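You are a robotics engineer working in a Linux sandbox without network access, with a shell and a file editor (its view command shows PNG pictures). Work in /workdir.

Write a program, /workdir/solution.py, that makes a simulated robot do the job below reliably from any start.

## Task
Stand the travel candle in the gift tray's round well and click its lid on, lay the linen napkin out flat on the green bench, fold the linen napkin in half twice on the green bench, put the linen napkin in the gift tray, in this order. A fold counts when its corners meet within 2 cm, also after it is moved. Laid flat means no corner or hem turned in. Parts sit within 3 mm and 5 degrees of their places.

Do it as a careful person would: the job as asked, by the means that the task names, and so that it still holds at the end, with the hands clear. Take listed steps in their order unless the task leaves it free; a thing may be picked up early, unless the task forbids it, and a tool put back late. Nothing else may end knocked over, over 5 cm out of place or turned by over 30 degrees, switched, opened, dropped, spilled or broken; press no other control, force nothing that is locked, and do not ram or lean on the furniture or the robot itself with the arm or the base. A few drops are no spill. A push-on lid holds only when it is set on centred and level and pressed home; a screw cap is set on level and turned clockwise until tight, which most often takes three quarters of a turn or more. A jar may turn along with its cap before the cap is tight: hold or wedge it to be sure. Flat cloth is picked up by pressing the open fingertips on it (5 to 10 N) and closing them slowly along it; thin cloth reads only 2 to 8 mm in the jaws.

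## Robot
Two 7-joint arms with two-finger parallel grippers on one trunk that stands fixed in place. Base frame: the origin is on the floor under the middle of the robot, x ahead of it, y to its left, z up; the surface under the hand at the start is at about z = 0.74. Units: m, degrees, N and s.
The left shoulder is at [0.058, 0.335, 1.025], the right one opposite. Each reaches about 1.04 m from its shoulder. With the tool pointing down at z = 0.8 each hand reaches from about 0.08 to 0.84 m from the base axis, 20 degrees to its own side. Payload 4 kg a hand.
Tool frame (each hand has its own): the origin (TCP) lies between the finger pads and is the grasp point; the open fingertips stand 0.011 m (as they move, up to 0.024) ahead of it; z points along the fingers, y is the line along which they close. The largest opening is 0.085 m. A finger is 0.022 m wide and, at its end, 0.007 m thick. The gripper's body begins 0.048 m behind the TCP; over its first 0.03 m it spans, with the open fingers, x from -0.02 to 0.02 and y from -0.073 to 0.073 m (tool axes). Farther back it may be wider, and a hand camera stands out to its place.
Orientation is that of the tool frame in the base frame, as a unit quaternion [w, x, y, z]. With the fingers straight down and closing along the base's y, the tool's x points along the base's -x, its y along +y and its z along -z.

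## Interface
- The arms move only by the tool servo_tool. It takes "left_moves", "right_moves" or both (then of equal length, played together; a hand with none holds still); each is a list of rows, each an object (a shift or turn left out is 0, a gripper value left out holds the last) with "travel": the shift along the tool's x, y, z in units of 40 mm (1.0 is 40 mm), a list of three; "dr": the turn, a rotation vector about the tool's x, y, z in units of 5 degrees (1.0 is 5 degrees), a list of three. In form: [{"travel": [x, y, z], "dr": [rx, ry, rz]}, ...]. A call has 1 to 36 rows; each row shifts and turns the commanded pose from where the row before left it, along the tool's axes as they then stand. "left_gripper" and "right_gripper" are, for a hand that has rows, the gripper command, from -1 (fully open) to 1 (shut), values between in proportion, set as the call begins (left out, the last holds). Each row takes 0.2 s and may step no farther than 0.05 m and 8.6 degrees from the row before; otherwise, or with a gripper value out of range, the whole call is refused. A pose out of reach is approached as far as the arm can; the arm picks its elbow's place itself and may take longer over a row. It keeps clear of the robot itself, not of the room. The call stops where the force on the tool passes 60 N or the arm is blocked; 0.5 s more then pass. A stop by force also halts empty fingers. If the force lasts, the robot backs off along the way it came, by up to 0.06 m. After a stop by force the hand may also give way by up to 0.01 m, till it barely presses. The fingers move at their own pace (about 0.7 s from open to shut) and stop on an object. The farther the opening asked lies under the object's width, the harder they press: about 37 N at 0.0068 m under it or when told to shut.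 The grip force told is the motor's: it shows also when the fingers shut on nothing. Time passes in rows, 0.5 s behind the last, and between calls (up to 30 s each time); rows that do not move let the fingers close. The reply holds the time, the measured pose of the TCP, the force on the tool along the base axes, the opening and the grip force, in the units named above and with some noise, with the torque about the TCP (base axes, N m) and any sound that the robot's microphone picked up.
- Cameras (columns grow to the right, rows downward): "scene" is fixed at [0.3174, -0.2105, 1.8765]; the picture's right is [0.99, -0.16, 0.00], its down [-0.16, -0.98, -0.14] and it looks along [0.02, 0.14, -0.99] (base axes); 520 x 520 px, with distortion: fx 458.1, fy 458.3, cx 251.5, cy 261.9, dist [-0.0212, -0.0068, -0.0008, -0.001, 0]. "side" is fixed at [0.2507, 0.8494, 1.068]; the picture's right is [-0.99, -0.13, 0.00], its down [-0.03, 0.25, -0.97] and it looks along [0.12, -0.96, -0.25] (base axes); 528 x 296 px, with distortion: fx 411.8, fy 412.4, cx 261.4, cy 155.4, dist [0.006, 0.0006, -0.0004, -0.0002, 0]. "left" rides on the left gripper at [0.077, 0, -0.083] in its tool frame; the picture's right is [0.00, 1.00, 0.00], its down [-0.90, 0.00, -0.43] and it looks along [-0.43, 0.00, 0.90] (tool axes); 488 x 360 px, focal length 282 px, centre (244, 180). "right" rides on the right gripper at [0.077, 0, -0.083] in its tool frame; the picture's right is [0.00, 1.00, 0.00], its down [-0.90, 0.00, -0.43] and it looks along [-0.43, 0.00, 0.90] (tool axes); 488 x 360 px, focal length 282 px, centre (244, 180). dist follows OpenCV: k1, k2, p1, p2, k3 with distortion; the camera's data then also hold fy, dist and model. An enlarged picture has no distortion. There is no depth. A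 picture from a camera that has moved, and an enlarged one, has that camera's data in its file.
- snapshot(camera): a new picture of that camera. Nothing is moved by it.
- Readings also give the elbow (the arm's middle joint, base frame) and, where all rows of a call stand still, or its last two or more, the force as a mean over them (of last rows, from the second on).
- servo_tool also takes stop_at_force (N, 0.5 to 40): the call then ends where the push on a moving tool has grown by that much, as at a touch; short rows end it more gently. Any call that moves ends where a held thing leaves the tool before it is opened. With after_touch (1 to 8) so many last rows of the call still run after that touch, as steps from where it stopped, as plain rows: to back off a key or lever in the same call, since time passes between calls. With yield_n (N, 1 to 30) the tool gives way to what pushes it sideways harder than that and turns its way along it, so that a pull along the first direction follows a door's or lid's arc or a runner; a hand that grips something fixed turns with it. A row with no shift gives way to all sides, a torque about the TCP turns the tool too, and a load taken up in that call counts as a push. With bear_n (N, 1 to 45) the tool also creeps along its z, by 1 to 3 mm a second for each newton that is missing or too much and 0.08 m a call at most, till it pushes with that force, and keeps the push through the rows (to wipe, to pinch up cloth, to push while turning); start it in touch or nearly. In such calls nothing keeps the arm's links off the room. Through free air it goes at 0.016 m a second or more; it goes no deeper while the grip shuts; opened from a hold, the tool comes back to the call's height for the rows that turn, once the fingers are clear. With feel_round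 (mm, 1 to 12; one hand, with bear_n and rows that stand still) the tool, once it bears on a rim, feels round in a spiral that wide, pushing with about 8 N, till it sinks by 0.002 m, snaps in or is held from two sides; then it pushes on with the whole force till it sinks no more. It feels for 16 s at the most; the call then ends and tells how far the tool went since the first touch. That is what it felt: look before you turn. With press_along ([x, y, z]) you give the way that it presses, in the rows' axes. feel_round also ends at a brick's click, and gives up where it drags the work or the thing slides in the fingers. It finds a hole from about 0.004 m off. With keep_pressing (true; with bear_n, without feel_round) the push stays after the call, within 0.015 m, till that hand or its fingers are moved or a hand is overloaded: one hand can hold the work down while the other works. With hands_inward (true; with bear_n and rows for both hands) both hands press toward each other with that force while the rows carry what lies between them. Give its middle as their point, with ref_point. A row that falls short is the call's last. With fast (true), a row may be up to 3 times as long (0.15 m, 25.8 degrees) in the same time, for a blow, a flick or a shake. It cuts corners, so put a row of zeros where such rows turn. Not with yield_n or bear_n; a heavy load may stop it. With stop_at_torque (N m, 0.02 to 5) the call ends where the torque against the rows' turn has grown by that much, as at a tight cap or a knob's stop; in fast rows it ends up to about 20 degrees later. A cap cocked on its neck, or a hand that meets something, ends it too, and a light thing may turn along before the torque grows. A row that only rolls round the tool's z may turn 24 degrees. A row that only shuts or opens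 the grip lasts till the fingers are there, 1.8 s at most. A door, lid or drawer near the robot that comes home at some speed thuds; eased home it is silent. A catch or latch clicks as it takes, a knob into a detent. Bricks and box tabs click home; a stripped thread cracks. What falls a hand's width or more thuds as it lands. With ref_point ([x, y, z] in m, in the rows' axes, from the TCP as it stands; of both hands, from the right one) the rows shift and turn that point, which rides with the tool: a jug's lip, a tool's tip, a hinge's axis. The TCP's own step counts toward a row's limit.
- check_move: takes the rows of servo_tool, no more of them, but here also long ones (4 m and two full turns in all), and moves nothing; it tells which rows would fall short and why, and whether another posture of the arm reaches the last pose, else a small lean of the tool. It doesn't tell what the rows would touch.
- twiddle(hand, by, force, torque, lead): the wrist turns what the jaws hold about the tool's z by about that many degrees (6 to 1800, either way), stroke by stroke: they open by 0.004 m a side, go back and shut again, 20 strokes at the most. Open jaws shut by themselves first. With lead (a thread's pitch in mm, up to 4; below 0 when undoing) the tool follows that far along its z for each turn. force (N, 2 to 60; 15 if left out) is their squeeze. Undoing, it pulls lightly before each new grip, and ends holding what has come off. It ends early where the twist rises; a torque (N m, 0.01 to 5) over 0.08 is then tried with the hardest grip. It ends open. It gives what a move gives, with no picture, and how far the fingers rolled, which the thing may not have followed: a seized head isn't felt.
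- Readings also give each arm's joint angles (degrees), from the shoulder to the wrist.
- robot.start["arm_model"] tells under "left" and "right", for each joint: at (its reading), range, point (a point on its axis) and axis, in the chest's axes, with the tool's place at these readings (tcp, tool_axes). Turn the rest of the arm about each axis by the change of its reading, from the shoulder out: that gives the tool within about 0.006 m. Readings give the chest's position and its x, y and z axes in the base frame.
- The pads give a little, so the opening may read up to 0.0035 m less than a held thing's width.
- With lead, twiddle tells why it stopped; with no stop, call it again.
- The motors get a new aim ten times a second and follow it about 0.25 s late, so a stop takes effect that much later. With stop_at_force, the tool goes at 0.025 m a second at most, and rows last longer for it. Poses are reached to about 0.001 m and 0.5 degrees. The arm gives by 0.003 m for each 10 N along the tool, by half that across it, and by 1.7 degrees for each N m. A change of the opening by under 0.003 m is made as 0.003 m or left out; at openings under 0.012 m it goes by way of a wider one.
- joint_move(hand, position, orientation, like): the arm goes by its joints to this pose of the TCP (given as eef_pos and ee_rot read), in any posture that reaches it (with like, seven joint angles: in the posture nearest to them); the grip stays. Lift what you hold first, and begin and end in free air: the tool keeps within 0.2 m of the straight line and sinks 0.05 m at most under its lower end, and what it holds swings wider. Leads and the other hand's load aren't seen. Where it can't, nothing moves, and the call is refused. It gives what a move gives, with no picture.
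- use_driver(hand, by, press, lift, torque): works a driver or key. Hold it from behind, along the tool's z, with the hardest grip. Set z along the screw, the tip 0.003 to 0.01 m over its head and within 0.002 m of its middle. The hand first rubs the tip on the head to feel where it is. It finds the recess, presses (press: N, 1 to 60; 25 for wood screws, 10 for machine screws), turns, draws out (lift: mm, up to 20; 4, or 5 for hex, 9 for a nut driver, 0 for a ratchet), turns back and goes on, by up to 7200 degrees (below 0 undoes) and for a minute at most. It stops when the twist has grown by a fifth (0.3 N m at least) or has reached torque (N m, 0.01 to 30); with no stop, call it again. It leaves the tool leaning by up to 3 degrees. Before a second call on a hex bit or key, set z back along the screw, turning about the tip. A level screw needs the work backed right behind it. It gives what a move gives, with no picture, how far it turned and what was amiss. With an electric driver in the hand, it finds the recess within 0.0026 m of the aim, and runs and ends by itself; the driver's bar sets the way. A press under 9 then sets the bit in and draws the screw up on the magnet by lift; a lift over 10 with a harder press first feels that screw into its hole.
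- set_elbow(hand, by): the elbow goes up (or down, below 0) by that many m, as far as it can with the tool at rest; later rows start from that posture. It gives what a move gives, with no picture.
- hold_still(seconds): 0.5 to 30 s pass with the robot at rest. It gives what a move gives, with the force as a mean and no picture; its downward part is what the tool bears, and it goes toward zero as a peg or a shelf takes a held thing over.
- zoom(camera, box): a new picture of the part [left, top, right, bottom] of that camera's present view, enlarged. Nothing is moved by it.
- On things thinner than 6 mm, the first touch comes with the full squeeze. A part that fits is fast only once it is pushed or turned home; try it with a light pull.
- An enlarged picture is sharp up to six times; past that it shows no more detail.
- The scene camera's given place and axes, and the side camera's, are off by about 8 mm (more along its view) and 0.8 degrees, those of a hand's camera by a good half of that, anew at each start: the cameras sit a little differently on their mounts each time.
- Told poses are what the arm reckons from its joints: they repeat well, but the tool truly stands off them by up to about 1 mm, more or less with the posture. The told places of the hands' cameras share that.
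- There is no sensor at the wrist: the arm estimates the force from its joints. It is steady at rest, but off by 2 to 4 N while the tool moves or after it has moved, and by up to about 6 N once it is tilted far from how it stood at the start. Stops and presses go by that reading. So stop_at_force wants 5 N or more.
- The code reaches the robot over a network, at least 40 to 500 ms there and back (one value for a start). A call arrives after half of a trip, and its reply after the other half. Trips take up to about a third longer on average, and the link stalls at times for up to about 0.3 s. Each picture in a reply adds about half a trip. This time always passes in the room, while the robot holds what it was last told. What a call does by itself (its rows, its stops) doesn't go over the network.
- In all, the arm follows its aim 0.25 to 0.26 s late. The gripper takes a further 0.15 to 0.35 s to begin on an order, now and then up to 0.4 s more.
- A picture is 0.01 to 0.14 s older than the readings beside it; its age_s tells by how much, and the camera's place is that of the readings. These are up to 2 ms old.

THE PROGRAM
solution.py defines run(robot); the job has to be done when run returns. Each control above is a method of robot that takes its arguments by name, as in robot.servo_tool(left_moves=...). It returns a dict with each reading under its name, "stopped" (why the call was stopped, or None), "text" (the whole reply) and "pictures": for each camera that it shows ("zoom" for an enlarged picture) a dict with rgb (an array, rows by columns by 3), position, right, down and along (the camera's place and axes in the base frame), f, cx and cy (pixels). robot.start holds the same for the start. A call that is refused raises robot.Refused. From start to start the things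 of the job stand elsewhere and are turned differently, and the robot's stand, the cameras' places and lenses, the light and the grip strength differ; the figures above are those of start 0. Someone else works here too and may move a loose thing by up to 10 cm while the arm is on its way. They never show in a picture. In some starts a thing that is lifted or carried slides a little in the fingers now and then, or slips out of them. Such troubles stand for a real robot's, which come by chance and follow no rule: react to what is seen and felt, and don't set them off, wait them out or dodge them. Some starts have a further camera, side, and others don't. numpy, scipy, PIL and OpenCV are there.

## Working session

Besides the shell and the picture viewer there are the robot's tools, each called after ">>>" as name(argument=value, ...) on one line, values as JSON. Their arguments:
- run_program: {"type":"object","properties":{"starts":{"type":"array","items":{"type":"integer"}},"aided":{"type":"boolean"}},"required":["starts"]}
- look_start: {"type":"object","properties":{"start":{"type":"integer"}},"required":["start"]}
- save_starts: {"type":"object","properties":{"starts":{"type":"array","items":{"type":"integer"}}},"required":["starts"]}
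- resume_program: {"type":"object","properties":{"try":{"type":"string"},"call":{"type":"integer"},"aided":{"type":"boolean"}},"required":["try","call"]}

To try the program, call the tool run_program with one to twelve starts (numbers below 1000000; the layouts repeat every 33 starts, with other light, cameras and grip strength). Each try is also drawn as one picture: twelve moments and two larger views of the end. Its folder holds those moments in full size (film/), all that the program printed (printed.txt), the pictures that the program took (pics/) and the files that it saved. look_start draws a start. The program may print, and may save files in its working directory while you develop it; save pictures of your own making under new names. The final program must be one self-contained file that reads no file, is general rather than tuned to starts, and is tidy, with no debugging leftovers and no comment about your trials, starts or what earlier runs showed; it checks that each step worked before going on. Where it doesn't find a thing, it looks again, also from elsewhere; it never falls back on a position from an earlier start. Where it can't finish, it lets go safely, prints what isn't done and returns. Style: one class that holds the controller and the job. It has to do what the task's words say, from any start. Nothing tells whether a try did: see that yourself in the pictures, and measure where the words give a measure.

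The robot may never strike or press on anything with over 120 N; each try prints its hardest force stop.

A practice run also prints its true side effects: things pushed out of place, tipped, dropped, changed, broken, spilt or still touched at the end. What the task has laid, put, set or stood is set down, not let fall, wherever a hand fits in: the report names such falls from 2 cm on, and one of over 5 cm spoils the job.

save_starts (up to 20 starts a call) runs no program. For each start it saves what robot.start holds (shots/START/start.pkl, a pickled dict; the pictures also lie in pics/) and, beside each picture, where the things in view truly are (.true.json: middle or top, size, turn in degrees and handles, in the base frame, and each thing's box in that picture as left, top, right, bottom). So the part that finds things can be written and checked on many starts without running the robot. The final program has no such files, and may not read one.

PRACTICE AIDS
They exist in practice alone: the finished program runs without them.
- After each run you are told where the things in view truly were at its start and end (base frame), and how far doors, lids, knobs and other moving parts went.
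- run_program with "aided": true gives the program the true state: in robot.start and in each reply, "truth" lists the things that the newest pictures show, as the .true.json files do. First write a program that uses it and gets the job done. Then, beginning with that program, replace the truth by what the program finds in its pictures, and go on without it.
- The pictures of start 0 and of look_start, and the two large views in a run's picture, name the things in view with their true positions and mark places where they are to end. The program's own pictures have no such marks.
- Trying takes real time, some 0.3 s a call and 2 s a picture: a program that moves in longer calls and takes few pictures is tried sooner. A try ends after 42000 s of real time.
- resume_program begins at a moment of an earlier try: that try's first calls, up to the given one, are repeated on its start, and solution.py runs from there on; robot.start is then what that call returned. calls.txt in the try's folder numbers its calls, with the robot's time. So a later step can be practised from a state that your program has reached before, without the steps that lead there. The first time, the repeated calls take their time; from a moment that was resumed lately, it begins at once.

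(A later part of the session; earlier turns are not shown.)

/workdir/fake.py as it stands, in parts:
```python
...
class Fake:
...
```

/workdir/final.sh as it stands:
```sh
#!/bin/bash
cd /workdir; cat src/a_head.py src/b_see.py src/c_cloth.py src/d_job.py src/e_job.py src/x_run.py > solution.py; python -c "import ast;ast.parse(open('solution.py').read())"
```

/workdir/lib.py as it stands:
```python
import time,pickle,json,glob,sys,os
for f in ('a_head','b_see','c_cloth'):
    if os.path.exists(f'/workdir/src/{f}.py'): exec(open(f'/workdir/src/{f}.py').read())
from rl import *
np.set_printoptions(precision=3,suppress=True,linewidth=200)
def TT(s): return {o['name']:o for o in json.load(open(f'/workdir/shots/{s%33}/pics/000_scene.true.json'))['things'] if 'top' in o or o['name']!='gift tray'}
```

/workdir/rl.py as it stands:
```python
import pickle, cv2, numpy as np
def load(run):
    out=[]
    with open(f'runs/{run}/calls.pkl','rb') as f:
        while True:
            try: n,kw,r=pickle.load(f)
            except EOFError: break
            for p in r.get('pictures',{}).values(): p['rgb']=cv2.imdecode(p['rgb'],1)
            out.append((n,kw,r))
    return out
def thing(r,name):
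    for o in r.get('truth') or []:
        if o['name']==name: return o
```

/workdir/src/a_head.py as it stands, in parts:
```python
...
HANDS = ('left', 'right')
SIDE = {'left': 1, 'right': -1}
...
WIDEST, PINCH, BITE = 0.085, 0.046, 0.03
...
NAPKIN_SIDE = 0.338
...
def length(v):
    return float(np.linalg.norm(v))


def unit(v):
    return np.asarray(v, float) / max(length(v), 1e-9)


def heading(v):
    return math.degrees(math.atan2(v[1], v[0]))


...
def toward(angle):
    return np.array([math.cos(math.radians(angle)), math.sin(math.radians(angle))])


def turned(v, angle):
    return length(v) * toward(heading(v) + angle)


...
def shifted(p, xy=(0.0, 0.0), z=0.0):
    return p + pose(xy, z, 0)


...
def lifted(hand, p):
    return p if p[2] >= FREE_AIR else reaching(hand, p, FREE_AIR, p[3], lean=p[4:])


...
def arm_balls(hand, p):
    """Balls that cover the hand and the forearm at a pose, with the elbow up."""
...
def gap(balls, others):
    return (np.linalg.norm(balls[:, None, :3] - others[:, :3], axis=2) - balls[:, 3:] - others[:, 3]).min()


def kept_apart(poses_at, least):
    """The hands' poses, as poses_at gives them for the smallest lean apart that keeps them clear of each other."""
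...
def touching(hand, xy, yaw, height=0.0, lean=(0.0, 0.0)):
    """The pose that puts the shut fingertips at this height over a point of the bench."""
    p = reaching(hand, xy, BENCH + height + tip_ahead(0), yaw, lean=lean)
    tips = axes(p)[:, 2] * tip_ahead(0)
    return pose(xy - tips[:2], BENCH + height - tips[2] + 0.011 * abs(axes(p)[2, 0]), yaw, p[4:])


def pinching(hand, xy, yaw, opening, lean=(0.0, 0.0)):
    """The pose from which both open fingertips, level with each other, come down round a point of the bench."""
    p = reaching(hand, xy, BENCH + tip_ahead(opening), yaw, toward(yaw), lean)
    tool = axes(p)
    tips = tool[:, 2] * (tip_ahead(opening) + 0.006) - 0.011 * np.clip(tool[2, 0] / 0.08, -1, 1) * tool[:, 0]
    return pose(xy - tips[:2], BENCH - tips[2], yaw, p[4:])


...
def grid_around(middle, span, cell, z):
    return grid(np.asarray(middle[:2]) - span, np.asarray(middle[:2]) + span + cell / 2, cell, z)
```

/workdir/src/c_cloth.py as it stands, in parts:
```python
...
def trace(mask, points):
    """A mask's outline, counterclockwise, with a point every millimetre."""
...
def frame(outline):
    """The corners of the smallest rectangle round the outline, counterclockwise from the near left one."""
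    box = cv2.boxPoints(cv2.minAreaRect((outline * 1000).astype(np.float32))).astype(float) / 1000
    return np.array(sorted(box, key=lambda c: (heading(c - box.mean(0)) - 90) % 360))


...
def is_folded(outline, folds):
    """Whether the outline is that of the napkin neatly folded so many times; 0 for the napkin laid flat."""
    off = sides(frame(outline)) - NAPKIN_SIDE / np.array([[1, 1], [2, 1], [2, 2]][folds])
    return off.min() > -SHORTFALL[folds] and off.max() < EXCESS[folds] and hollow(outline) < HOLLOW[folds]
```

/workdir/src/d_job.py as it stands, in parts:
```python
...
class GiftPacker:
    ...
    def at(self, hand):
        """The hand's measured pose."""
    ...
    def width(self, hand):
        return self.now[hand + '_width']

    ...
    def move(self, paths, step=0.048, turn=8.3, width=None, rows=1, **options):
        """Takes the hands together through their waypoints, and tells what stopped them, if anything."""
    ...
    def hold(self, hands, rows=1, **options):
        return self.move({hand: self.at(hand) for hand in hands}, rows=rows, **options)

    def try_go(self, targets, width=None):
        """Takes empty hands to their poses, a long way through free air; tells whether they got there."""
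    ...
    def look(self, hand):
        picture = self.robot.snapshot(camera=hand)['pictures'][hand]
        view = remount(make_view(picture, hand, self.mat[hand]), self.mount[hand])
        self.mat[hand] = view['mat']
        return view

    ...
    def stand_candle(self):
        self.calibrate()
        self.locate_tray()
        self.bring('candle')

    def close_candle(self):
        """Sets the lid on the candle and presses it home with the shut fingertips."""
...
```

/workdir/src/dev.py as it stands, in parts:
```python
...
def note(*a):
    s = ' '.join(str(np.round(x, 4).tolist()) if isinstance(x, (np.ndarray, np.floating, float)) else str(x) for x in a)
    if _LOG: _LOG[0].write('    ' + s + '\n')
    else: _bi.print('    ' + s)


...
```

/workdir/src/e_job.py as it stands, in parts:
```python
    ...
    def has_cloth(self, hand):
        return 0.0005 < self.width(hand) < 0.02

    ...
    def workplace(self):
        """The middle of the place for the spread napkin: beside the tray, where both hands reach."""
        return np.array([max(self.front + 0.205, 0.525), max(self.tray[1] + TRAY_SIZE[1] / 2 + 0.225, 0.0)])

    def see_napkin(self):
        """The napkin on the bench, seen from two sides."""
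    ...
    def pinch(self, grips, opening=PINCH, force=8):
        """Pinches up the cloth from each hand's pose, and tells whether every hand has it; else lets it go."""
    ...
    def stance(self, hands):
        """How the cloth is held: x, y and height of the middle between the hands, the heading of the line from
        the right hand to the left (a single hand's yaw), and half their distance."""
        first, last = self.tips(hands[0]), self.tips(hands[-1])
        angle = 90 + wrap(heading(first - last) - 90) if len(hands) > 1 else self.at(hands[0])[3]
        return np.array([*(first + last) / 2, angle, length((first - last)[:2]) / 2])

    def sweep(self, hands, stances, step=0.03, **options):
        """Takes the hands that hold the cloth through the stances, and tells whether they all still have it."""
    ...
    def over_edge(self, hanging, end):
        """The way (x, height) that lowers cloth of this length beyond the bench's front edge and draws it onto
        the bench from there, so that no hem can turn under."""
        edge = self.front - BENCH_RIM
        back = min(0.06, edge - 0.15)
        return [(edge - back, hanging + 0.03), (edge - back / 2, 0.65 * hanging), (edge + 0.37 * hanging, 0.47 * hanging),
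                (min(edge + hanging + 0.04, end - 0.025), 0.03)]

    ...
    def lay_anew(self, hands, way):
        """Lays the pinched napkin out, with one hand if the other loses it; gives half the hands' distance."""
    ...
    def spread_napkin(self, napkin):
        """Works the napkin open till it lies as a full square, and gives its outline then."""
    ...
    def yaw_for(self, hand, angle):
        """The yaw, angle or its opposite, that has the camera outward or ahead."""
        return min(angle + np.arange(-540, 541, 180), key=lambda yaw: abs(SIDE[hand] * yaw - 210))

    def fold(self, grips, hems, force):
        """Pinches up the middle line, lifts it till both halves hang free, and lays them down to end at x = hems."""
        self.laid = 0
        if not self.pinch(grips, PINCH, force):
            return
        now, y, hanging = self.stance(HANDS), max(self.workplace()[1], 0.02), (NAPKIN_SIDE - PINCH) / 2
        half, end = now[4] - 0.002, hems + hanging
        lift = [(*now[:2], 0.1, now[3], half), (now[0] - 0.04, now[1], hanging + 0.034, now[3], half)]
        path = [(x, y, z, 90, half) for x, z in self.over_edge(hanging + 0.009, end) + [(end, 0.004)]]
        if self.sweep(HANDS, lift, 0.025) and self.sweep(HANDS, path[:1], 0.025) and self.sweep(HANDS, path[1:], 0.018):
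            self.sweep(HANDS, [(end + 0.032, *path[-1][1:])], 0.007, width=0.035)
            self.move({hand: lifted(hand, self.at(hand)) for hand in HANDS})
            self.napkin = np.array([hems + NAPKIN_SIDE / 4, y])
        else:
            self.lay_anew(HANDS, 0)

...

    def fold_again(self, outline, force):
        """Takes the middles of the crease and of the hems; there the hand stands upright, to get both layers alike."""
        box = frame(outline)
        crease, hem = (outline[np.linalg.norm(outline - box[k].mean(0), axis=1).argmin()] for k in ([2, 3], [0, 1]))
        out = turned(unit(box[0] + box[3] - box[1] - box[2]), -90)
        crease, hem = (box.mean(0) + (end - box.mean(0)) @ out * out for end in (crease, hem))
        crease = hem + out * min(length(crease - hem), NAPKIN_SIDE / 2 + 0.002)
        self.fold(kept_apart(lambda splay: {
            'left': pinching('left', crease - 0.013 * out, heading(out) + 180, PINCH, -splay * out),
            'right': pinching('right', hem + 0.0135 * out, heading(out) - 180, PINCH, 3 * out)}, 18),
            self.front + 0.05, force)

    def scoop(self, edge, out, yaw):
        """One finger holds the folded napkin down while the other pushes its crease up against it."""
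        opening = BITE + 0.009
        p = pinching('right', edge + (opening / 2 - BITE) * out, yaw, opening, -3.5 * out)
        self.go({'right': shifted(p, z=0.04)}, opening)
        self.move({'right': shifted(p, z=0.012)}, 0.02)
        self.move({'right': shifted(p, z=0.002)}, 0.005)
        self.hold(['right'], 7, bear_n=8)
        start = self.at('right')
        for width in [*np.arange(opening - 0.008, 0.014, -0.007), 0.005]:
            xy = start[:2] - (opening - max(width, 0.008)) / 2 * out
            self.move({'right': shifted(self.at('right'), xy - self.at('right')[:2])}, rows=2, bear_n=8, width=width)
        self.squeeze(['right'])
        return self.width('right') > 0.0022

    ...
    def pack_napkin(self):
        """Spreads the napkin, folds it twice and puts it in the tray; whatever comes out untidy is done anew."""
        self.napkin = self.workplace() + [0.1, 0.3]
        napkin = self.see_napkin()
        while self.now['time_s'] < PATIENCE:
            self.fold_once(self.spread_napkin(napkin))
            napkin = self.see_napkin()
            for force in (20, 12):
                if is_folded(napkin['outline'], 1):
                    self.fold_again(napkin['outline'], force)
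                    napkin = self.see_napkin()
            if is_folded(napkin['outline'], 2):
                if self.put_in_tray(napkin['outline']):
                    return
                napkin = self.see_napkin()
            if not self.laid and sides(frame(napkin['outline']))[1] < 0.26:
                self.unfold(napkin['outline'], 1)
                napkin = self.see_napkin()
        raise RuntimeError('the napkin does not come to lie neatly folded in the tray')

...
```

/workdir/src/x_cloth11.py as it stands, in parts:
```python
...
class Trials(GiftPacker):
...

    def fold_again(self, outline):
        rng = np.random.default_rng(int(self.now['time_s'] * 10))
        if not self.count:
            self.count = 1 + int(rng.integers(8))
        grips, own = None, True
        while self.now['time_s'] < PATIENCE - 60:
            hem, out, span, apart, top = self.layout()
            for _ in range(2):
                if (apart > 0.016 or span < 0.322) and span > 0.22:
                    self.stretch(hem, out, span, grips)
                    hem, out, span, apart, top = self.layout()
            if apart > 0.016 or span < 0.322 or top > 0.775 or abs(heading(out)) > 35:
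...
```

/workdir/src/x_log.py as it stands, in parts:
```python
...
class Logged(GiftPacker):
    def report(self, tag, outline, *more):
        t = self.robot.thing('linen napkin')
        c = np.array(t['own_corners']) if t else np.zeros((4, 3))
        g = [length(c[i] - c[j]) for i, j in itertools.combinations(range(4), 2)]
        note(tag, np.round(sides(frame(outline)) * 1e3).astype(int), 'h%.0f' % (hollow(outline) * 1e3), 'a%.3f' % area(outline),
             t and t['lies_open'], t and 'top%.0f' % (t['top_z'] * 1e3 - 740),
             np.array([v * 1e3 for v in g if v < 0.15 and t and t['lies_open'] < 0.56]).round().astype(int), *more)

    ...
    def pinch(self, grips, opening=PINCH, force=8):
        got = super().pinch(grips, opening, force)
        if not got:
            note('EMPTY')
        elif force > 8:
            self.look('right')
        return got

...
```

```bash
cd /workdir && for r in runs/021_*; do awk '/^#/{for(i=1;i<=NF;i++){if($i=="real")s+=$(i+1); if($i~/^t=/)t=$i}; n=$1} /FOLD2/&&!d{d=1; printf "%s first FOLD2 %s %s real %d;",FILENAME,n,t,s} END{printf " end %s %s real %d\n",n,t,s}' $r/log.txt; done; python an21.py 017 019 020 021 | cut -c1-130
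```

```text
runs/021_start32/log.txt first FOLD2 #205 t=442.1 real 1818; end #687 t=1597.2 real 8930
runs/021_start67/log.txt first FOLD2 #391 t=930.3 real 3791; end #612 t=1553.6 real 7753
runs/021_start68/log.txt first FOLD2 #227 t=502.0 real 2002; end #635 t=1504.3 real 8397
runs/021_start70/log.txt first FOLD2 #222 t=468.4 real 1841; end #673 t=1543.0 real 8332
runs/021_start73/log.txt first FOLD2 #491 t=1149.2 real 5317; end #539 t=1281.6 real 6795
runs/021_start78/log.txt first FOLD2 #215 t=511.9 real 2227; end #643 t=1545.8 real 8936
runs/021_start83/log.txt first FOLD2 #181 t=388.4 real 1510; end #670 t=1560.5 real 7488
runs/021_start84/log.txt first FOLD2 #239 t=587.5 real 2878; end #605 t=1536.4 real 9003
runs/021_start89/log.txt first FOLD2 #214 t=557.4 real 2287; end #566 t=1524.0 real 8548
runs/021_start90/log.txt first FOLD2 #192 t=391.8 real 1662; end #712 t=1633.2 real 9706
runs/021_start94/log.txt first FOLD2 #287 t=707.7 real 2826; end #561 t=1552.7 real 8190
runs/021_start96/log.txt first FOLD2 #201 t=433.1 real 1937; end #665 t=1525.1 real 8793
017_start38 #435 S 174 174 h12  -5, -2, 4 |  -6, -1, 3 |   0,  2, 3 |  10,  2, 2 | 16 [-6 -2  1  5]
017_start38 #463 T 172 173 h8    0, -2,12 |  -2, -2,11 |   0,  1,10 |   2,  2, 8 | 6 [-6 -2  1  5]
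017_start39 #236 S 169 171 h9    0,  3,17 |  -5, -4, 3 |  -3,  2, 1 |   6, -2, 1 | 18 [  0 -12   2  -3]
017_start39 #264 T 169 170 h17   2,  5,23 |  -2, -5, 9 |  -3,  2, 9 |   2, -2, 6 | 18 [  0 -12   2  -3]
017_start39 #449 S 176 197 h31  11,-33, 5 |  -7, 32,15 | -21, 29, 1 |  15,-29, 1 | 70 [-14  15   2   3]
017_start42 #278 S 172 173 h8   -2,  0, 3 |  -5, -3, 2 |  -2,  2, 1 |   7,  2, 1 | 13 [ 1 -3 -2  1]
017_start42 #306 T 168 173 h9   -1,  0, 9 |  -2, -3, 7 |  -2,  2, 6 |   4,  2, 6 | 7 [ 1 -3 -2  1]
017_start44 #187 S 170 171 h10  -7,  0, 3 |  -2,  3, 2 |  -2,  2, 1 |  10, -5, 1 | 17 [ 0  2 -2  2]
017_start44 #215 T 173 173 h10  -5,  1,11 |   0,  2, 7 |   0, -1, 6 |   5, -3, 6 | 12 [ 0  2 -2  2]
019_start1/ #542 S 171 185 h17   4, -2, 4 |   4,  1, 2 | -14,  7, 5 |   5, -4, 1 | 22 [-1  6 -6  6]
019_start14 #216 S 172 177 h12  -2, -1, 3 | -12,  3, 1 |   1,  3, 1 |  12, -6, 1 | 26 [-1 -4 -1 -6]
019_start14 #244 T 170 175 h18   1,  0, 8 |  -6, -1, 6 |  -2,  2, 6 |   6, -1, 6 | 12 [-1 -4 -1 -6]
019_start14 #259 T 184 257 h73  -4,  0, 8 |  -4,  0, 7 |   0,  1, 6 |   9,  1, 6 | 13 [-1 -4 -1 -6]
019_start14 #467 S 181 205 h41  -6,-27, 1 |  -7,-11, 1 |   5, 20, 1 |   7, 18, 0 | 47 [ 1 -3 -1  4]
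019_start15 #244 S 176 185 h27   4, -4, 4 | -23, 21, 1 |   7, -6, 2 |  12,-11, 1 | 47 [ 1 -3  0 -1]
019_start15 #485 S 170 170 h7   -7,  0, 1 |  -5,  3, 1 |   1, -1, 1 |  11, -2, 1 | 18 [-1  1 -1  1]
019_start15 #513 T 167 167 h8   -2,  2, 9 |  -3,  1, 8 |  -2, -1, 8 |   6, -1, 6 | 8 [-1  1 -1  1]
019_start19 #273 S 170 190 h27   6, -7, 3 |   6, -5, 1 | -20, 23, 1 |  10,-11, 1 | 45 [-3  1 -4  0]
019_start19 #490 S 180 186 h23   0,  9,12 |   4,  5,12 | -12,  4, 1 |   6,-17, 2 | 28 [ 1  0 -3  0]
019_start2/ #578 S 168 185 h21   4,-14, 1 |  -2, -9, 2 | -15,  0, 1 |  13, 23, 2 | 38 [-2 -1 -3  1]
019_start20 #333 S 171 173 h13   1,  0,15 |  -3, -4, 1 |   0,  2, 1 |   3,  1, 1 | 15 [ 4 -7  2  0]
019_start20 #361 T 164 172 h23   3,  2,20 |  -2, -3, 7 |   0,  1, 6 |   1,  0, 6 | 15 [ 4 -7  2  0]
019_start20 #552 S 171 172 h18  -2, -3, 2 |  -6,  2, 1 |   6,  3, 2 |   3, -2, 1 | 12 [-3 -3  2 -4]
019_start20 #579 S 171 173 h16  -1, -5, 2 |  -6,  2, 1 |   5,  3, 2 |   2, -1, 1 | 11 [-3 -3  2 -4]
019_start20 #605 S 172 177 h18   7, -8, 4 |  -9,  4, 1 |   3,  5, 2 |   0,  0, 1 | 20 [-3 -3  2 -4]
019_start20 #633 T 171 191 h35  32,-21, 6 | -15,  9, 8 |  -7,  9, 9 |  -9,  4, 9 | 55 [-3 -3  2 -4]
019_start22 #214 S 181 187 h20  11,-12,11 |  11, -9, 7 | -22, 16, 2 |  -1,  5, 1 | 44 [-3  3 -3  4]
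019_start22 #423 S 174 181 h16   1, -5, 9 |   1,  1, 2 | -14,  6, 1 |  13, -4, 1 | 29 [-2  5 -3  4]
019_start22 #451 T 173 186 h21   9, -7,15 |   9, -2, 6 | -12,  6, 6 |  -7,  4, 6 | 26 [-2  5 -3  4]
019_start22 #629 S 169 178 h29   4, -2, 8 |  -8,  7, 5 |  -8,  1, 1 |  12, -6, 2 | 24 [ -2 -10  -2  -3]
019_start31 #409 S 175 185 h22  -1,-10, 4 |   2, -6, 3 | -19, 17, 1 |  19, -1, 1 | 42 [-2  6  0  9]
019_start7/ #312 S 163 171 h12   0, -1,12 |  -5,  2, 2 |  -1,  1, 1 |   6, -1, 1 | 13 [-2 -2 -1 -1]
019_start7/ #340 T 163 168 h13  12, -3,17 |  -5,  2, 9 |  -6,  1, 8 |  -1, -1, 7 | 21 [-2 -2 -1 -1]
020_start66 #603 S 174 178 h17   0,  2, 6 |  -6,  4, 1 |  -7,  6, 1 |  12,-11, 1 | 26 [-4  1 -4  5]
020_start66 #631 T 178 184 h20   6,  1,13 |  -7,  5,14 |  -8,  5,13 |  10,-12, 6 | 26 [-4  1 -4  5]
020_start72 #605 S 171 175 h11  -4,  2, 3 |  -4, -2, 4 |   0, -3, 4 |   7,  2, 1 | 12 [  -9 -337   -8 -332]
020_start72 #633 T 180 200 h67 -16,  2, 8 | -16,  1, 9 |  36, -4,26 |  -5,  2, 6 | 54 [  -9 -337   -8 -332]
020_start75 #593 S 176 177 h13  -9,  1, 2 |  14, -6, 3 |   2,  2, 1 |  -7,  4, 1 | 24 [ 7 12 -4  9]
020_start75 #621 T 167 172 h12  -8,  1, 8 |  17, -2, 9 |  -3,  0, 6 |  -7,  1, 6 | 24 [ 7 12 -4  9]
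020_start82 #589 S 170 185 h22   9, -5, 9 |  13, -8, 1 | -10, 10, 1 | -12,  2, 1 | 29 [ 20 334  23 333]
021_start68 #531 S 174 180 h20   3, -5, 6 |  -8,  6, 3 |  -3,  3, 3 |   7, -4, 1 | 18 [-1  4  0  2]
021_start70 #241 S 172 196 h31 -13, 10, 1 | -12, 17, 1 |   9,-19, 3 |  17, -8, 2 | 42 [ 0 -4  0  3]
021_start73 #511 S 164 173 h8  -14,-10, 8 | -13, -7, 1 | -11, -4, 1 |  36, 21, 5 | 59 [-4  0 -3  1]
021_start73 #537 T 169 169 h11  -9, -8,14 | -11, -5, 6 |  -8, -3, 6 |  29, 17, 7 | 46 [-4  0 -3  1]
021_start78 #355 S 172 174 h9    2,  3, 3 |  -5,  0, 1 |  -3,  2, 1 |   6, -5, 1 | 12 [ 5 -7  0 -1]
021_start78 #383 T 170 172 h27   5,  4, 9 |  -3, -1, 7 |  -3,  1, 6 |   1, -4, 6 | 9 [ 5 -7  0 -1]
021_start89 #235 S 171 171 h8   -4, -2, 3 |  -9,  3, 1 |  -2,  2, 1 |  15, -2, 1 | 25 [-2 -1 -2  1]
021_start89 #261 T 169 170 h9   -1, -1,10 |  -5,  1, 8 |   0,  1, 7 |   5, -1, 6 | 10 [-2 -1 -2  1]
021_start89 #409 S 175 175 h20   0, -4, 7 |  -6,-10, 1 |  -4, 13, 1 |  10,  2, 1 | 22 [-2 -3 -1  0]
021_start89 #523 S 174 177 h11   4, -6, 9 |  -6,  2, 8 |  -6,  2, 3 |   7,  2, 1 | 15 [ 2 -3  2  5]
021_start90 #210 S 171 171 h8    6, -3, 3 |  -2,  1, 1 |  -5,  3, 1 |   1,  0, 1 | 12 [-5 -2 -1 -2]
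021_start90 #238 T 169 171 h10  10, -3, 8 |  -4,  1, 6 |  -5,  2, 6 |  -1, -2, 6 | 16 [-5 -2 -1 -2]
```

```bash
cd /workdir && cp src/e_job.py old/e_job_021.py && python - <<'EOF'
import re
s=open('src/e_job.py').read()
a=s.index("    def fold(self, grips, hems, force):"); b=s.index("    def scoop(self")
new='''    def fold(self, hems):
        """Lifts the pinched middle line till both halves hang free, and lays them down to end at x = hems."""
        now, y, hanging = self.stance(HANDS), max(self.workplace()[1], 0.02), (NAPKIN_SIDE - PINCH) / 2
        half, end = now[4] - 0.002, hems + hanging
        lift = [(*now[:2], 0.1, now[3], half), (now[0] - 0.04, now[1], hanging + 0.034, now[3], half)]
        path = [(x, y, z, 90, half) for x, z in self.over_edge(hanging + 0.009, end) + [(end, 0.004)]]
        if self.sweep(HANDS, lift, 0.025) and self.sweep(HANDS, path[:1], 0.025) and self.sweep(HANDS, path[1:], 0.018):
            self.sweep(HANDS, [(end + 0.032, *path[-1][1:])], 0.007, width=0.035)
            self.move({hand: lifted(hand, self.at(hand)) for hand in HANDS})
            self.napkin, self.laid = np.array([hems + NAPKIN_SIDE / 4, y]), 0
        else:
            self.lay_anew(HANDS, 0)

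    def fold_once(self, outline):
        """Takes the middles of the left and the right hem, and folds."""
        box = frame(outline)
        ends = [box[[0, 3]].mean(0), box[[1, 2]].mean(0)]
        across = heading(ends[0] - ends[1])
        if self.pinch({hand: pinching(hand, end - SIDE[hand] * 0.012 * toward(across), self.yaw_for(hand, across), PINCH)
                       for hand, end in zip(HANDS, ends)}):
            self.fold(max(self.front + 0.045, 0.39))

    def take_layers(self, crease, hem, rise=0.05, opening=PINCH, force=8, inset=0.012):
        """Pinches the crease and lifts it, which raises a ridge in both layers, and pinches that at the hems.

        Tells whether the hand there has both layers.
        """
        out, span = unit(crease - hem), length(crease - hem) - 0.013
        slack = span - math.sqrt(span ** 2 - rise * (rise + PINCH))
        grips = kept_apart(lambda splay: {
            'left': shifted(pinching('left', crease - 0.013 * out, heading(out) + 180, PINCH, (3 - splay) * out), -slack * out, rise),
            'right': pinching('right', hem + inset * out, heading(out) - 180, opening, splay * out)}, 12)
        first = shifted(grips['left'], slack * out, -rise)
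        self.try_go({'left': shifted(first, z=0.04), 'right': shifted(grips['right'], z=0.04)}, PINCH)
        if not self.pinch({'left': first}):
            return False
        self.move({'left': grips['left']}, 0.015)
        if not self.pinch({'right': grips['right']}, opening, force):
            return False
        self.move({'left': shifted(first, z=0.05), 'right': shifted(self.at('right'), z=0.05)}, 0.015)
        return self.width('right') > 0.0025

    def smooth(self, middle, along):
        """Sets the once folded napkin down again and draws its halves apart."""
        self.move({h: shifted(self.at(h), z=min(0.012 - self.tips(h)[2], 0) * self.has_cloth(h)) for h in HANDS}, 0.02)
        self.hold(HANDS, width=0.04)
        self.move({h: shifted(self.at(h), z=max(0.05 - self.tips(h)[2], 0)) for h in HANDS})
        poses = {h: touching(h, middle + SIDE[h] * 0.1 * along, self.at(h)[3], 0.004) for h in HANDS}
        self.move({h: [shifted(self.at(h), SIDE[h] * 0.1 * along), shifted(p, z=0.04)] for h, p in poses.items()})
        self.move(poses, 0.012)
        self.hold(HANDS, 4, bear_n=15)
        self.move({h: shifted(self.at(h), SIDE[h] * 0.04 * along) for h in HANDS}, 0.008, bear_n=15)
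        self.move({hand: lifted(hand, self.at(hand)) for hand in HANDS})

    def middle_line(self, outline):
        """The middles of the crease and of the hems of the once folded napkin."""
        box = frame(outline)
        crease, hem = (outline[np.linalg.norm(outline - box[k].mean(0), axis=1).argmin()] for k in ([2, 3], [0, 1]))
        out = turned(unit(box[0] + box[3] - box[1] - box[2]), -90)
        crease, hem = (box.mean(0) + (end - box.mean(0)) @ out * out for end in (crease, hem))
        return hem + out * min(length(crease - hem), NAPKIN_SIDE / 2 + 0.002), hem

    def fold_again(self, outline):
        crease, hem = self.middle_line(outline)
        if self.take_layers(crease, hem):
            self.fold(self.front + 0.05)
        else:
            self.smooth((crease + hem) / 2, turned(unit(crease - hem), 90))

'''
s=s[:a]+new+s[b:]
s=s.replace('''            for force in (20, 12):
                if is_folded(napkin['outline'], 1):
                    self.fold_again(napkin['outline'], force)
''','''            for _ in range(4):
                if is_folded(napkin['outline'], 1):
                    self.fold_again(napkin['outline'])
''')
open('src/e_job.py','w').write(s)
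s=open('src/x_log.py').read()
s=s.replace('''    def fold_again(self, outline, force):
        note('FOLD2', force)
        super().fold_again(outline, force)
''','''    def fold_again(self, outline):
        note('FOLD2')
        super().fold_again(outline)
''').replace('''        elif force > 8:
            self.look('right')
''','')
open('src/x_log.py','w').write(s)
EOF
cat > src/x_live.py <<'EOF'


PATIENCE = 1e9
# rise, opening, force, inset
VARIANTS = [(0.035, 0.046, 8, 0.012), (0.065, 0.046, 8, 0.012), (0.035, 0.046, 18, 0.012), (0.065, 0.038, 8, 0.016),
            (0.0, 0.046, 12, 0.012), (0.05, 0.054, 8, 0.012)]


class Live(Logged):
    stage, count = 'candle', None

    def corners(self):
        return np.array(self.robot.thing('linen napkin')['own_corners'])

    def do_candle(self):
        self.stand_candle()
        self.close_candle()
        self.robot.parts = False
        note('mount', self.mount, 'front', self.front)
        note('lid at 0 well', self.well)
        note('VARIANT', self.front, 'tray', self.tray, self.tray_axis)
        self.napkin = self.workplace() + [0.1, 0.3]
        self.seen = self.see_napkin()
        return 'spread'

    def do_see(self):
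        self.seen = self.see_napkin()
        return 'trial'

    def do_spread(self):
        outline = self.spread_napkin(self.seen)
        c = self.corners()
        near, far = np.argsort(c[:, 0])[:2], np.argsort(c[:, 0])[2:]
        near, far = near[np.argsort(-c[near, 1])], far[np.argsort(-c[far, 1])]
        self.order, self.k = [near[0], far[0], far[1], near[1]], 0
        self.fold_once(outline)
        return 'see'

    def do_trial(self):
        outline = self.seen['outline']
        if not is_folded(outline, 1):
            note('SPOILT')
            return 'spread'
        self.count = int(self.now['time_s'] * 10) if self.count is None else self.count + 1
        variant = VARIANTS[self.count % len(VARIANTS)]
        c0 = self.corners()[self.order]
        crease, hem = self.middle_line(outline)
        along = turned(unit(crease - hem), 90)
        note('TRY', *variant)
        held = self.take_layers(crease, hem, *variant)
        self.look('right')
        c = self.corners()[self.order]
        tips = self.tips('right')
        note('RESULT', '/'.join(map(str, variant)), 'k%d' % self.k, 'W %.1f %.1f' % tuple(self.width(h) * 1e3 for h in HANDS),
             '| before', *('%3.0f' % abs(v) for v in (c0[:, :2] - hem) @ along * 1e3),
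             '| after', *('%3.0f' % abs(v) for v in (c[:, :2] - tips[:2]) @ along * 1e3),
             '| gaps', *('%2.0f' % (length(a - b) * 1e3) for a, b in (c0[:2], c0[2:], c[:2], c[2:])))
        self.k += 1
        self.smooth((crease + hem) / 2, along)
        return 'see'

    def step(self):
        self.stage = getattr(self, 'do_' + self.stage)()
        return self.stage
EOF
cat > src/x_host.py <<'EOF'


def run(robot):
    """Development host: takes the job's code anew from my working copy before each step."""
    import os, time, traceback
    path, job = '/workdir/live/current.py', None
    while True:
        stamp = os.path.getmtime(path)
        try:
            space = {'note': note, '__name__': 'live'}
            exec(compile(open(path).read(), path, 'exec'), space)
            if job is None:
                job = space['Live'](robot)
            job.__class__ = space['Live']
            if job.step() == 'end':
                return
        except Exception:
            note('ERROR', traceback.format_exc())
            for _ in range(360):
                time.sleep(5)
                if os.path.getmtime(path) != stamp:
                    break
            else:
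                return
EOF
cat > live.sh <<'EOF'
#!/bin/bash
cd /workdir; mkdir -p live; cat src/a_head.py src/b_see.py src/c_cloth.py src/d_job.py src/e_job.py src/x_log.py src/x_live.py > live/new.py && python -c "exec(open('live/new.py').read(), {'note':print})" && cp live/new.py live/v_$(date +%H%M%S).py && mv live/new.py live/current.py
EOF
chmod +x live.sh; ./live.sh; cat h2.py; sed -n 1,80p fake.py
```

```text
import sys; sys.path.insert(0,'/workdir')
from cv import *
from st import groups
from fake import G,Fake,load
J=G['GiftPacker']
def outl(run,i): return pickle.load(open(f'ds/{run}.pkl','rb'))[i]['napkin']
def rect(c,a,b,t=0):
    pts=grid_around(c,.3,.0015,0); d=pts[...,:2]-c; o=trace((abs(d@toward(t))<a/2)&(abs(d@toward(t+90))<b/2),pts); return {'outline':o,'red':np.zeros(len(o),bool),'whole':True}
FRONT=float(sys.argv[1]); TY=float(sys.argv[2]); X=max(FRONT+.205,.525); Y=max(TY+.336,0); V=int(sys.argv[3])
def cal(s): s.front=FRONT; s.well=np.array([FRONT+.08,TY]); s.tray=s.well+[.111,0]; s.tray_axis=np.array([-1.,0])
J.stand_candle=cal
for n in ('locate_tray','close_candle'): setattr(J,n,lambda s:None)
J.see_napkin=lambda s:seq.pop(0); J.look=lambda s,h:True
G['project']=lambda v,p:np.ones((4,2))*50; Fake.zoom=lambda s,**k:s.r
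G['find_newcomer']=lambda *a:rect((FRONT+.224,TY),.17,.17)['outline']
o=Fake.servo_tool
def st_(s,**k):
    r=o(s,**k)
    for h in HANDS: r[h+'_width']=max(r[h+'_width'],0.004); r[h+'_grasp_force']=20*(r[h+'_width']<0.005)
    ps={h:job_at(r,h) for h in HANDS}
    if V: print({a.replace('_moves','').replace('_gripper','G'):(len(b) if 'moves' in a else round(b,2)) for a,b in k.items()},*[np.round(ps[h],3) for h in HANDS if h+'_moves' in k],'gap %.3f'%gap(*[arm_balls(h,ps[h]) for h in HANDS]))
    r['time_s']+=float(sys.argv[4]); return r
Fake.thing=lambda s,n:None
Fake.servo_tool=st_
def job_at(r,h):
    j=J.__new__(J); j.now=r; return j.at(h)
st=load('008_start2')[0][2]
F=lambda:[rect((X,Y),.336,.336),rect((FRONT+.122,max(Y,.02)),.172,.338,3),rect((FRONT+.122,max(Y,.02)),.17,.17,3)]
seq=F()+F() if V else [outl('008_start28',0),outl('012_start27',2),outl('013_start5',7),outl('013_start5',7),outl('013_start5',7)]+F()[:2]+[rect((FRONT+.122,max(Y,.02)),.17,.19,3)]+F()+F()
try: G['_run'](Fake(st))
except IndexError: print('end')
# dry run: replays a recorded run's pictures with a perfect robot, to catch coding errors
import sys,pickle,numpy as np
from rl import *
from scipy.spatial.transform import Rotation
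src=open('solution.py').read(); G={}; exec(src,G)
class Fake:
    Refused=type('Refused',(Exception,),{})
    def __init__(s,start): s.start=start; s.r=dict(start); s.r['pictures']={}; s.r['stopped']=None; s.r['text']=''
    def _fix(s,h):
        p=np.array(s.r[h+'_eef_pos']); q=s.r[h+'_ee_rot']; R=Rotation.from_quat(q[1:]+q[:1]).as_matrix()
        sd=G['SIDE'][h]; yaw=G['heading'](-R[:2,0]); az=G['heading'](p-G['SHOULDER'][h])
        s.r[h+'_joint angles']=[0]*6+[G['wrap'](sd*(az-yaw)+180)]
    def servo_tool(s,**k):
        s.r=dict(s.r)
        for h in ('left','right'):
            if h+'_moves' in k:
                p=np.array(s.r[h+'_eef_pos']); q=s.r[h+'_ee_rot']; R=Rotation.from_quat(q[1:]+q[:1])
                rows=k[h+'_moves']; assert len(rows)<=36
                for m in rows[:len(rows)//3+1 if 'stop_at_force' in k else 99]:
                    assert np.linalg.norm(m['travel'])*.04<=.05*(3 if k.get('fast') else 1) and np.linalg.norm(m['dr'])*5<=8.6*(3 if k.get('fast') else 1),m
                    p=p+R.apply(np.array(m['travel'])*.04); R=R*Rotation.from_rotvec(np.array(m['dr'])*5,degrees=True)
                x,y,z,w=R.as_quat(); s.r[h+'_eef_pos']=p.tolist(); s.r[h+'_ee_rot']=[w,x,y,z]; s._fix(h)
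                if h+'_gripper' in k: s.r[h+'_width']=max(0.002,(1-k[h+'_gripper'])/2*.085)
        return s.r
    def joint_move(s,hand,position,orientation,like):
        s.r=dict(s.r); s.r[hand+'_eef_pos']=position; s.r[hand+'_ee_rot']=list(orientation); s._fix(hand); return s.r
    def snapshot(s,camera): return s.r
```

```bash
cd /workdir && cat > h3.py <<'EOF'
# dry run of the live code's trial step
import sys; sys.path.insert(0,'/workdir')
from cv import *
from fake import Fake,load
G={'note':lambda *a:print('   ',*a)}; exec(open('live/current.py').read(),G)
J=G['Live']
def rect(c,a,b,t=0):
    pts=grid_around(c,.3,.0015,0); d=pts[...,:2]-c; o=trace((abs(d@toward(t))<a/2)&(abs(d@toward(t+90))<b/2),pts); return {'outline':o,'red':np.zeros(len(o),bool),'whole':True}
FRONT=float(sys.argv[1]); TY=float(sys.argv[2]); X=max(FRONT+.205,.525); Y=max(TY+.336,0); V=int(sys.argv[3])
def cal(s): s.front=FRONT; s.well=np.array([FRONT+.08,TY]); s.tray=s.well+[.111,0]; s.tray_axis=np.array([-1.,0])
J.stand_candle=cal
for n in ('locate_tray','close_candle'): setattr(J,n,lambda s:None)
J.see_napkin=lambda s:seq.pop(0); J.look=lambda s,h:True
G['project']=lambda v,p:np.ones((4,2))*50; Fake.zoom=lambda s,**k:s.r; Fake.hold_still=lambda s,**k:s.r
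G['find_newcomer']=lambda *a:rect((FRONT+.224,TY),.17,.17)['outline']
o=Fake.servo_tool
def st_(s,**k):
    r=o(s,**k)
    for h in HANDS: r[h+'_width']=max(r[h+'_width'],0.004); r[h+'_grasp_force']=20*(r[h+'_width']<0.005)
    ps={h:job_at(r,h) for h in HANDS}
    if V and job.stage!='spread': print({a.replace('_moves','').replace('_gripper','G'):(len(b) if 'moves' in a else round(b,2)) for a,b in k.items()},*[np.round(ps[h],3).tolist() for h in HANDS if h+'_moves' in k],'gap %.3f'%gap(*[arm_balls(h,ps[h]) for h in HANDS]))
    return r
Fake.thing=lambda s,n:{'own_corners':np.random.rand(4,3).tolist(),'lies_open':1,'top_z':.75}
Fake.servo_tool=st_
def job_at(r,h):
    j=J.__new__(J); j.now=r; return j.at(h)
st=load('008_start2')[0][2]
H=max(FRONT+.045,.39)+.085
seq=[rect((X,Y),.336,.336)]+[rect((H,max(Y,.02)),.172,.338,1)]*int(sys.argv[4])+[rect((FRONT+.135,max(Y,.02)),.17,.17,3)]*2
job=J(Fake(st))
try:
    for _ in range(40): job.step()
except IndexError: print('end')
EOF
python h3.py .458 -.335 1 1 | head -40; python h3.py .208 -.435 1 1 | head -40 | cut -c1-170
```

```text
    mount {'left': array([0., 0., 0., 0., 0., 0.]), 'right': array([0., 0., 0., 0., 0., 0.])} front 0.458
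    lid at 0 well [ 0.538 -0.335]
    VARIANT 0.458 tray [ 0.649 -0.335] [-1.  0.]
    FLAT 
    W 4.0/20 4.0/20
    TRY 0.035 0.046 8 0.012
{'left': 2, 'right': 2, 'leftG': -0.08, 'rightG': -0.08} [0.652, 0.021, 0.808, 181.005, -5.999, -0.105] [0.52, 0.019, 0.809, -178.995, 11.998, 0.21] gap -0.001
{'left': 2} [0.652, 0.021, 0.774, 181.005, -5.999, -0.105] gap -0.009
{'left': 1} [0.652, 0.021, 0.768, 181.005, -5.999, -0.105] gap -0.010
{'left': 6, 'bear_n': 8} [0.652, 0.021, 0.768, 181.005, -5.999, -0.105] gap -0.010
{'left': 2, 'bear_n': 8, 'leftG': 0.88} [0.652, 0.021, 0.768, 181.005, -5.999, -0.105] gap -0.010
{'left': 1, 'leftG': 1.0} [0.652, 0.021, 0.768, 181.005, -5.999, -0.105] gap -0.010
    W 4.0/20
{'left': 3} [0.643, 0.021, 0.803, 181.005, -5.999, -0.105] gap -0.004
{'right': 2} [0.52, 0.019, 0.775, -178.995, 11.998, 0.21] gap 0.011
{'right': 1} [0.52, 0.019, 0.769, -178.995, 11.998, 0.21] gap 0.014
{'right': 6, 'bear_n': 8} [0.52, 0.019, 0.769, -178.995, 11.998, 0.21] gap 0.014
{'right': 2, 'bear_n': 8, 'rightG': 0.88} [0.52, 0.019, 0.769, -178.995, 11.998, 0.21] gap 0.014
{'right': 1, 'rightG': 1.0} [0.52, 0.019, 0.769, -178.995, 11.998, 0.21] gap 0.014
    W 4.0/20
{'left': 4, 'right': 4} [0.652, 0.021, 0.818, 181.005, -5.999, -0.105] [0.52, 0.019, 0.819, -178.995, 11.998, 0.21] gap -0.003
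    RESULT 0.035/0.046/8/0.012 k0 W 4.0 4.0 | before 601 112 571 111 | after   0 793 959 255 | gaps 541 915 868 967
{'left': 3, 'right': 3} [0.652, 0.021, 0.776, 181.005, -5.999, -0.105] [0.52, 0.019, 0.776, -178.995, 11.998, 0.21] gap 0.005
{'left': 1, 'right': 1, 'leftG': 0.06, 'rightG': 0.06} [0.652, 0.021, 0.776, 181.005, -5.999, -0.105] [0.52, 0.019, 0.776, -178.995, 11.998, 0.21] gap 0.005
{'left': 1, 'right': 1} [0.652, 0.021, 0.812, 181.005, -5.999, -0.105] [0.52, 0.019, 0.812, -178.995, 11.998, 0.21] gap -0.002
{'left': 4, 'right': 4} [0.586, 0.12, 0.808, 181.005, 0.0, 0.0] [0.59, -0.08, 0.808, -178.995, 0.0, 0.0] gap 0.056
{'left': 4, 'right': 4} [0.586, 0.12, 0.768, 181.005, 0.0, 0.0] [0.59, -0.08, 0.768, -178.995, 0.0, 0.0] gap 0.056
{'left': 4, 'right': 4, 'bear_n': 15} [0.586, 0.12, 0.768, 181.005, 0.0, 0.0] [0.59, -0.08, 0.768, -178.995, 0.0, 0.0] gap 0.056
{'left': 5, 'right': 5, 'bear_n': 15} [0.586, 0.16, 0.768, 181.005, 0.0, 0.0] [0.59, -0.12, 0.768, -178.995, 0.0, 0.0] gap 0.136
{'left': 3, 'right': 3} [0.586, 0.16, 0.89, 181.005, 0.0, 0.0] [0.59, -0.12, 0.89, -178.995, 0.0, 0.0] gap 0.136
    SPOILT
    CHOICE 0 0 (0,F,88)
    W 4.0/20 4.0/20
    half 0.12857163490848666
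    CHOICE 0 0 (0,T,93)
    W 4.0/20 4.0/20
    half 0.12808466999756576
end
    mount {'left': array([0., 0., 0., 0., 0., 0.]), 'right': array([0., 0., 0., 0., 0., 0.])} front 0.208
    lid at 0 well [ 0.288 -0.435]
    VARIANT 0.208 tray [ 0.399 -0.435] [-1.  0.]
    FLAT 
    W 4.0/20 4.0/20
    TRY 0.035 0.046 8 0.012
{'left': 2, 'right': 2, 'leftG': -0.08, 'rightG': -0.08} [0.541, 0.021, 0.808, 181.005, -8.999, -0.158] [0.407, 0.019, 0.809, -178.995, 11.998, 0.21] gap 0.027
{'left': 2} [0.541, 0.021, 0.774, 181.005, -8.999, -0.158] gap 0.035
{'left': 1} [0.541, 0.021, 0.768, 181.005, -8.999, -0.158] gap 0.035
{'left': 6, 'bear_n': 8} [0.541, 0.021, 0.768, 181.005, -8.999, -0.158] gap 0.035
{'left': 2, 'bear_n': 8, 'leftG': 0.88} [0.541, 0.021, 0.768, 181.005, -8.999, -0.158] gap 0.035
{'left': 1, 'leftG': 1.0} [0.541, 0.021, 0.768, 181.005, -8.999, -0.158] gap 0.035
    W 4.0/20
{'left': 3} [0.532, 0.021, 0.803, 181.005, -8.999, -0.158] gap 0.019
{'right': 2} [0.407, 0.019, 0.775, -178.995, 11.998, 0.21] gap 0.022
{'right': 1} [0.407, 0.019, 0.769, -178.995, 11.998, 0.21] gap 0.023
{'right': 6, 'bear_n': 8} [0.407, 0.019, 0.769, -178.995, 11.998, 0.21] gap 0.023
{'right': 2, 'bear_n': 8, 'rightG': 0.88} [0.407, 0.019, 0.769, -178.995, 11.998, 0.21] gap 0.023
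{'right': 1, 'rightG': 1.0} [0.407, 0.019, 0.769, -178.995, 11.998, 0.21] gap 0.023
    W 4.0/20
{'left': 4, 'right': 4} [0.541, 0.021, 0.818, 181.005, -8.999, -0.158] [0.407, 0.019, 0.819, -178.995, 11.998, 0.21] gap 0.027
    RESULT 0.035/0.046/8/0.012 k0 W 4.0 4.0 | before 518  87 628 504 | after 484 147 414 115 | gaps 854 396 428 859
{'left': 3, 'right': 3} [0.541, 0.021, 0.776, 181.005, -8.999, -0.158] [0.407, 0.019, 0.776, -178.995, 11.998, 0.21] gap 0.027
{'left': 1, 'right': 1, 'leftG': 0.06, 'rightG': 0.06} [0.541, 0.021, 0.776, 181.005, -8.999, -0.158] [0.407, 0.019, 0.776, -178.995, 11.998, 0.21] gap 0.027
{'left': 1, 'right': 1} [0.541, 0.021, 0.812, 181.005, -8.999, -0.158] [0.407, 0.019, 0.812, -178.995, 11.998, 0.21] gap 0.027
{'left': 4, 'right': 4} [0.473, 0.12, 0.808, 181.005, 0.0, 0.0] [0.477, -0.08, 0.808, -178.995, 0.0, 0.0] gap 0.056
{'left': 4, 'right': 4} [0.473, 0.12, 0.768, 181.005, 0.0, 0.0] [0.477, -0.08, 0.768, -178.995, 0.0, 0.0] gap 0.056
{'left': 4, 'right': 4, 'bear_n': 15} [0.473, 0.12, 0.768, 181.005, 0.0, 0.0] [0.477, -0.08, 0.768, -178.995, 0.0, 0.0] gap 0.056
{'left': 5, 'right': 5, 'bear_n': 15} [0.473, 0.16, 0.768, 181.005, 0.0, 0.0] [0.477, -0.12, 0.768, -178.995, 0.0, 0.0] gap 0.136
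{'left': 3, 'right': 3} [0.473, 0.16, 0.89, 181.005, 0.0, 0.0] [0.477, -0.12, 0.89, -178.995, 0.0, 0.0] gap 0.136
    SPOILT
    CHOICE 0 0 (0,F,88)
    W 4.0/20 4.0/20
    half 0.1285686809993615
    CHOICE 0 0 (0,T,93)
    W 4.0/20 4.0/20
    half 0.12808179764095987
end
```

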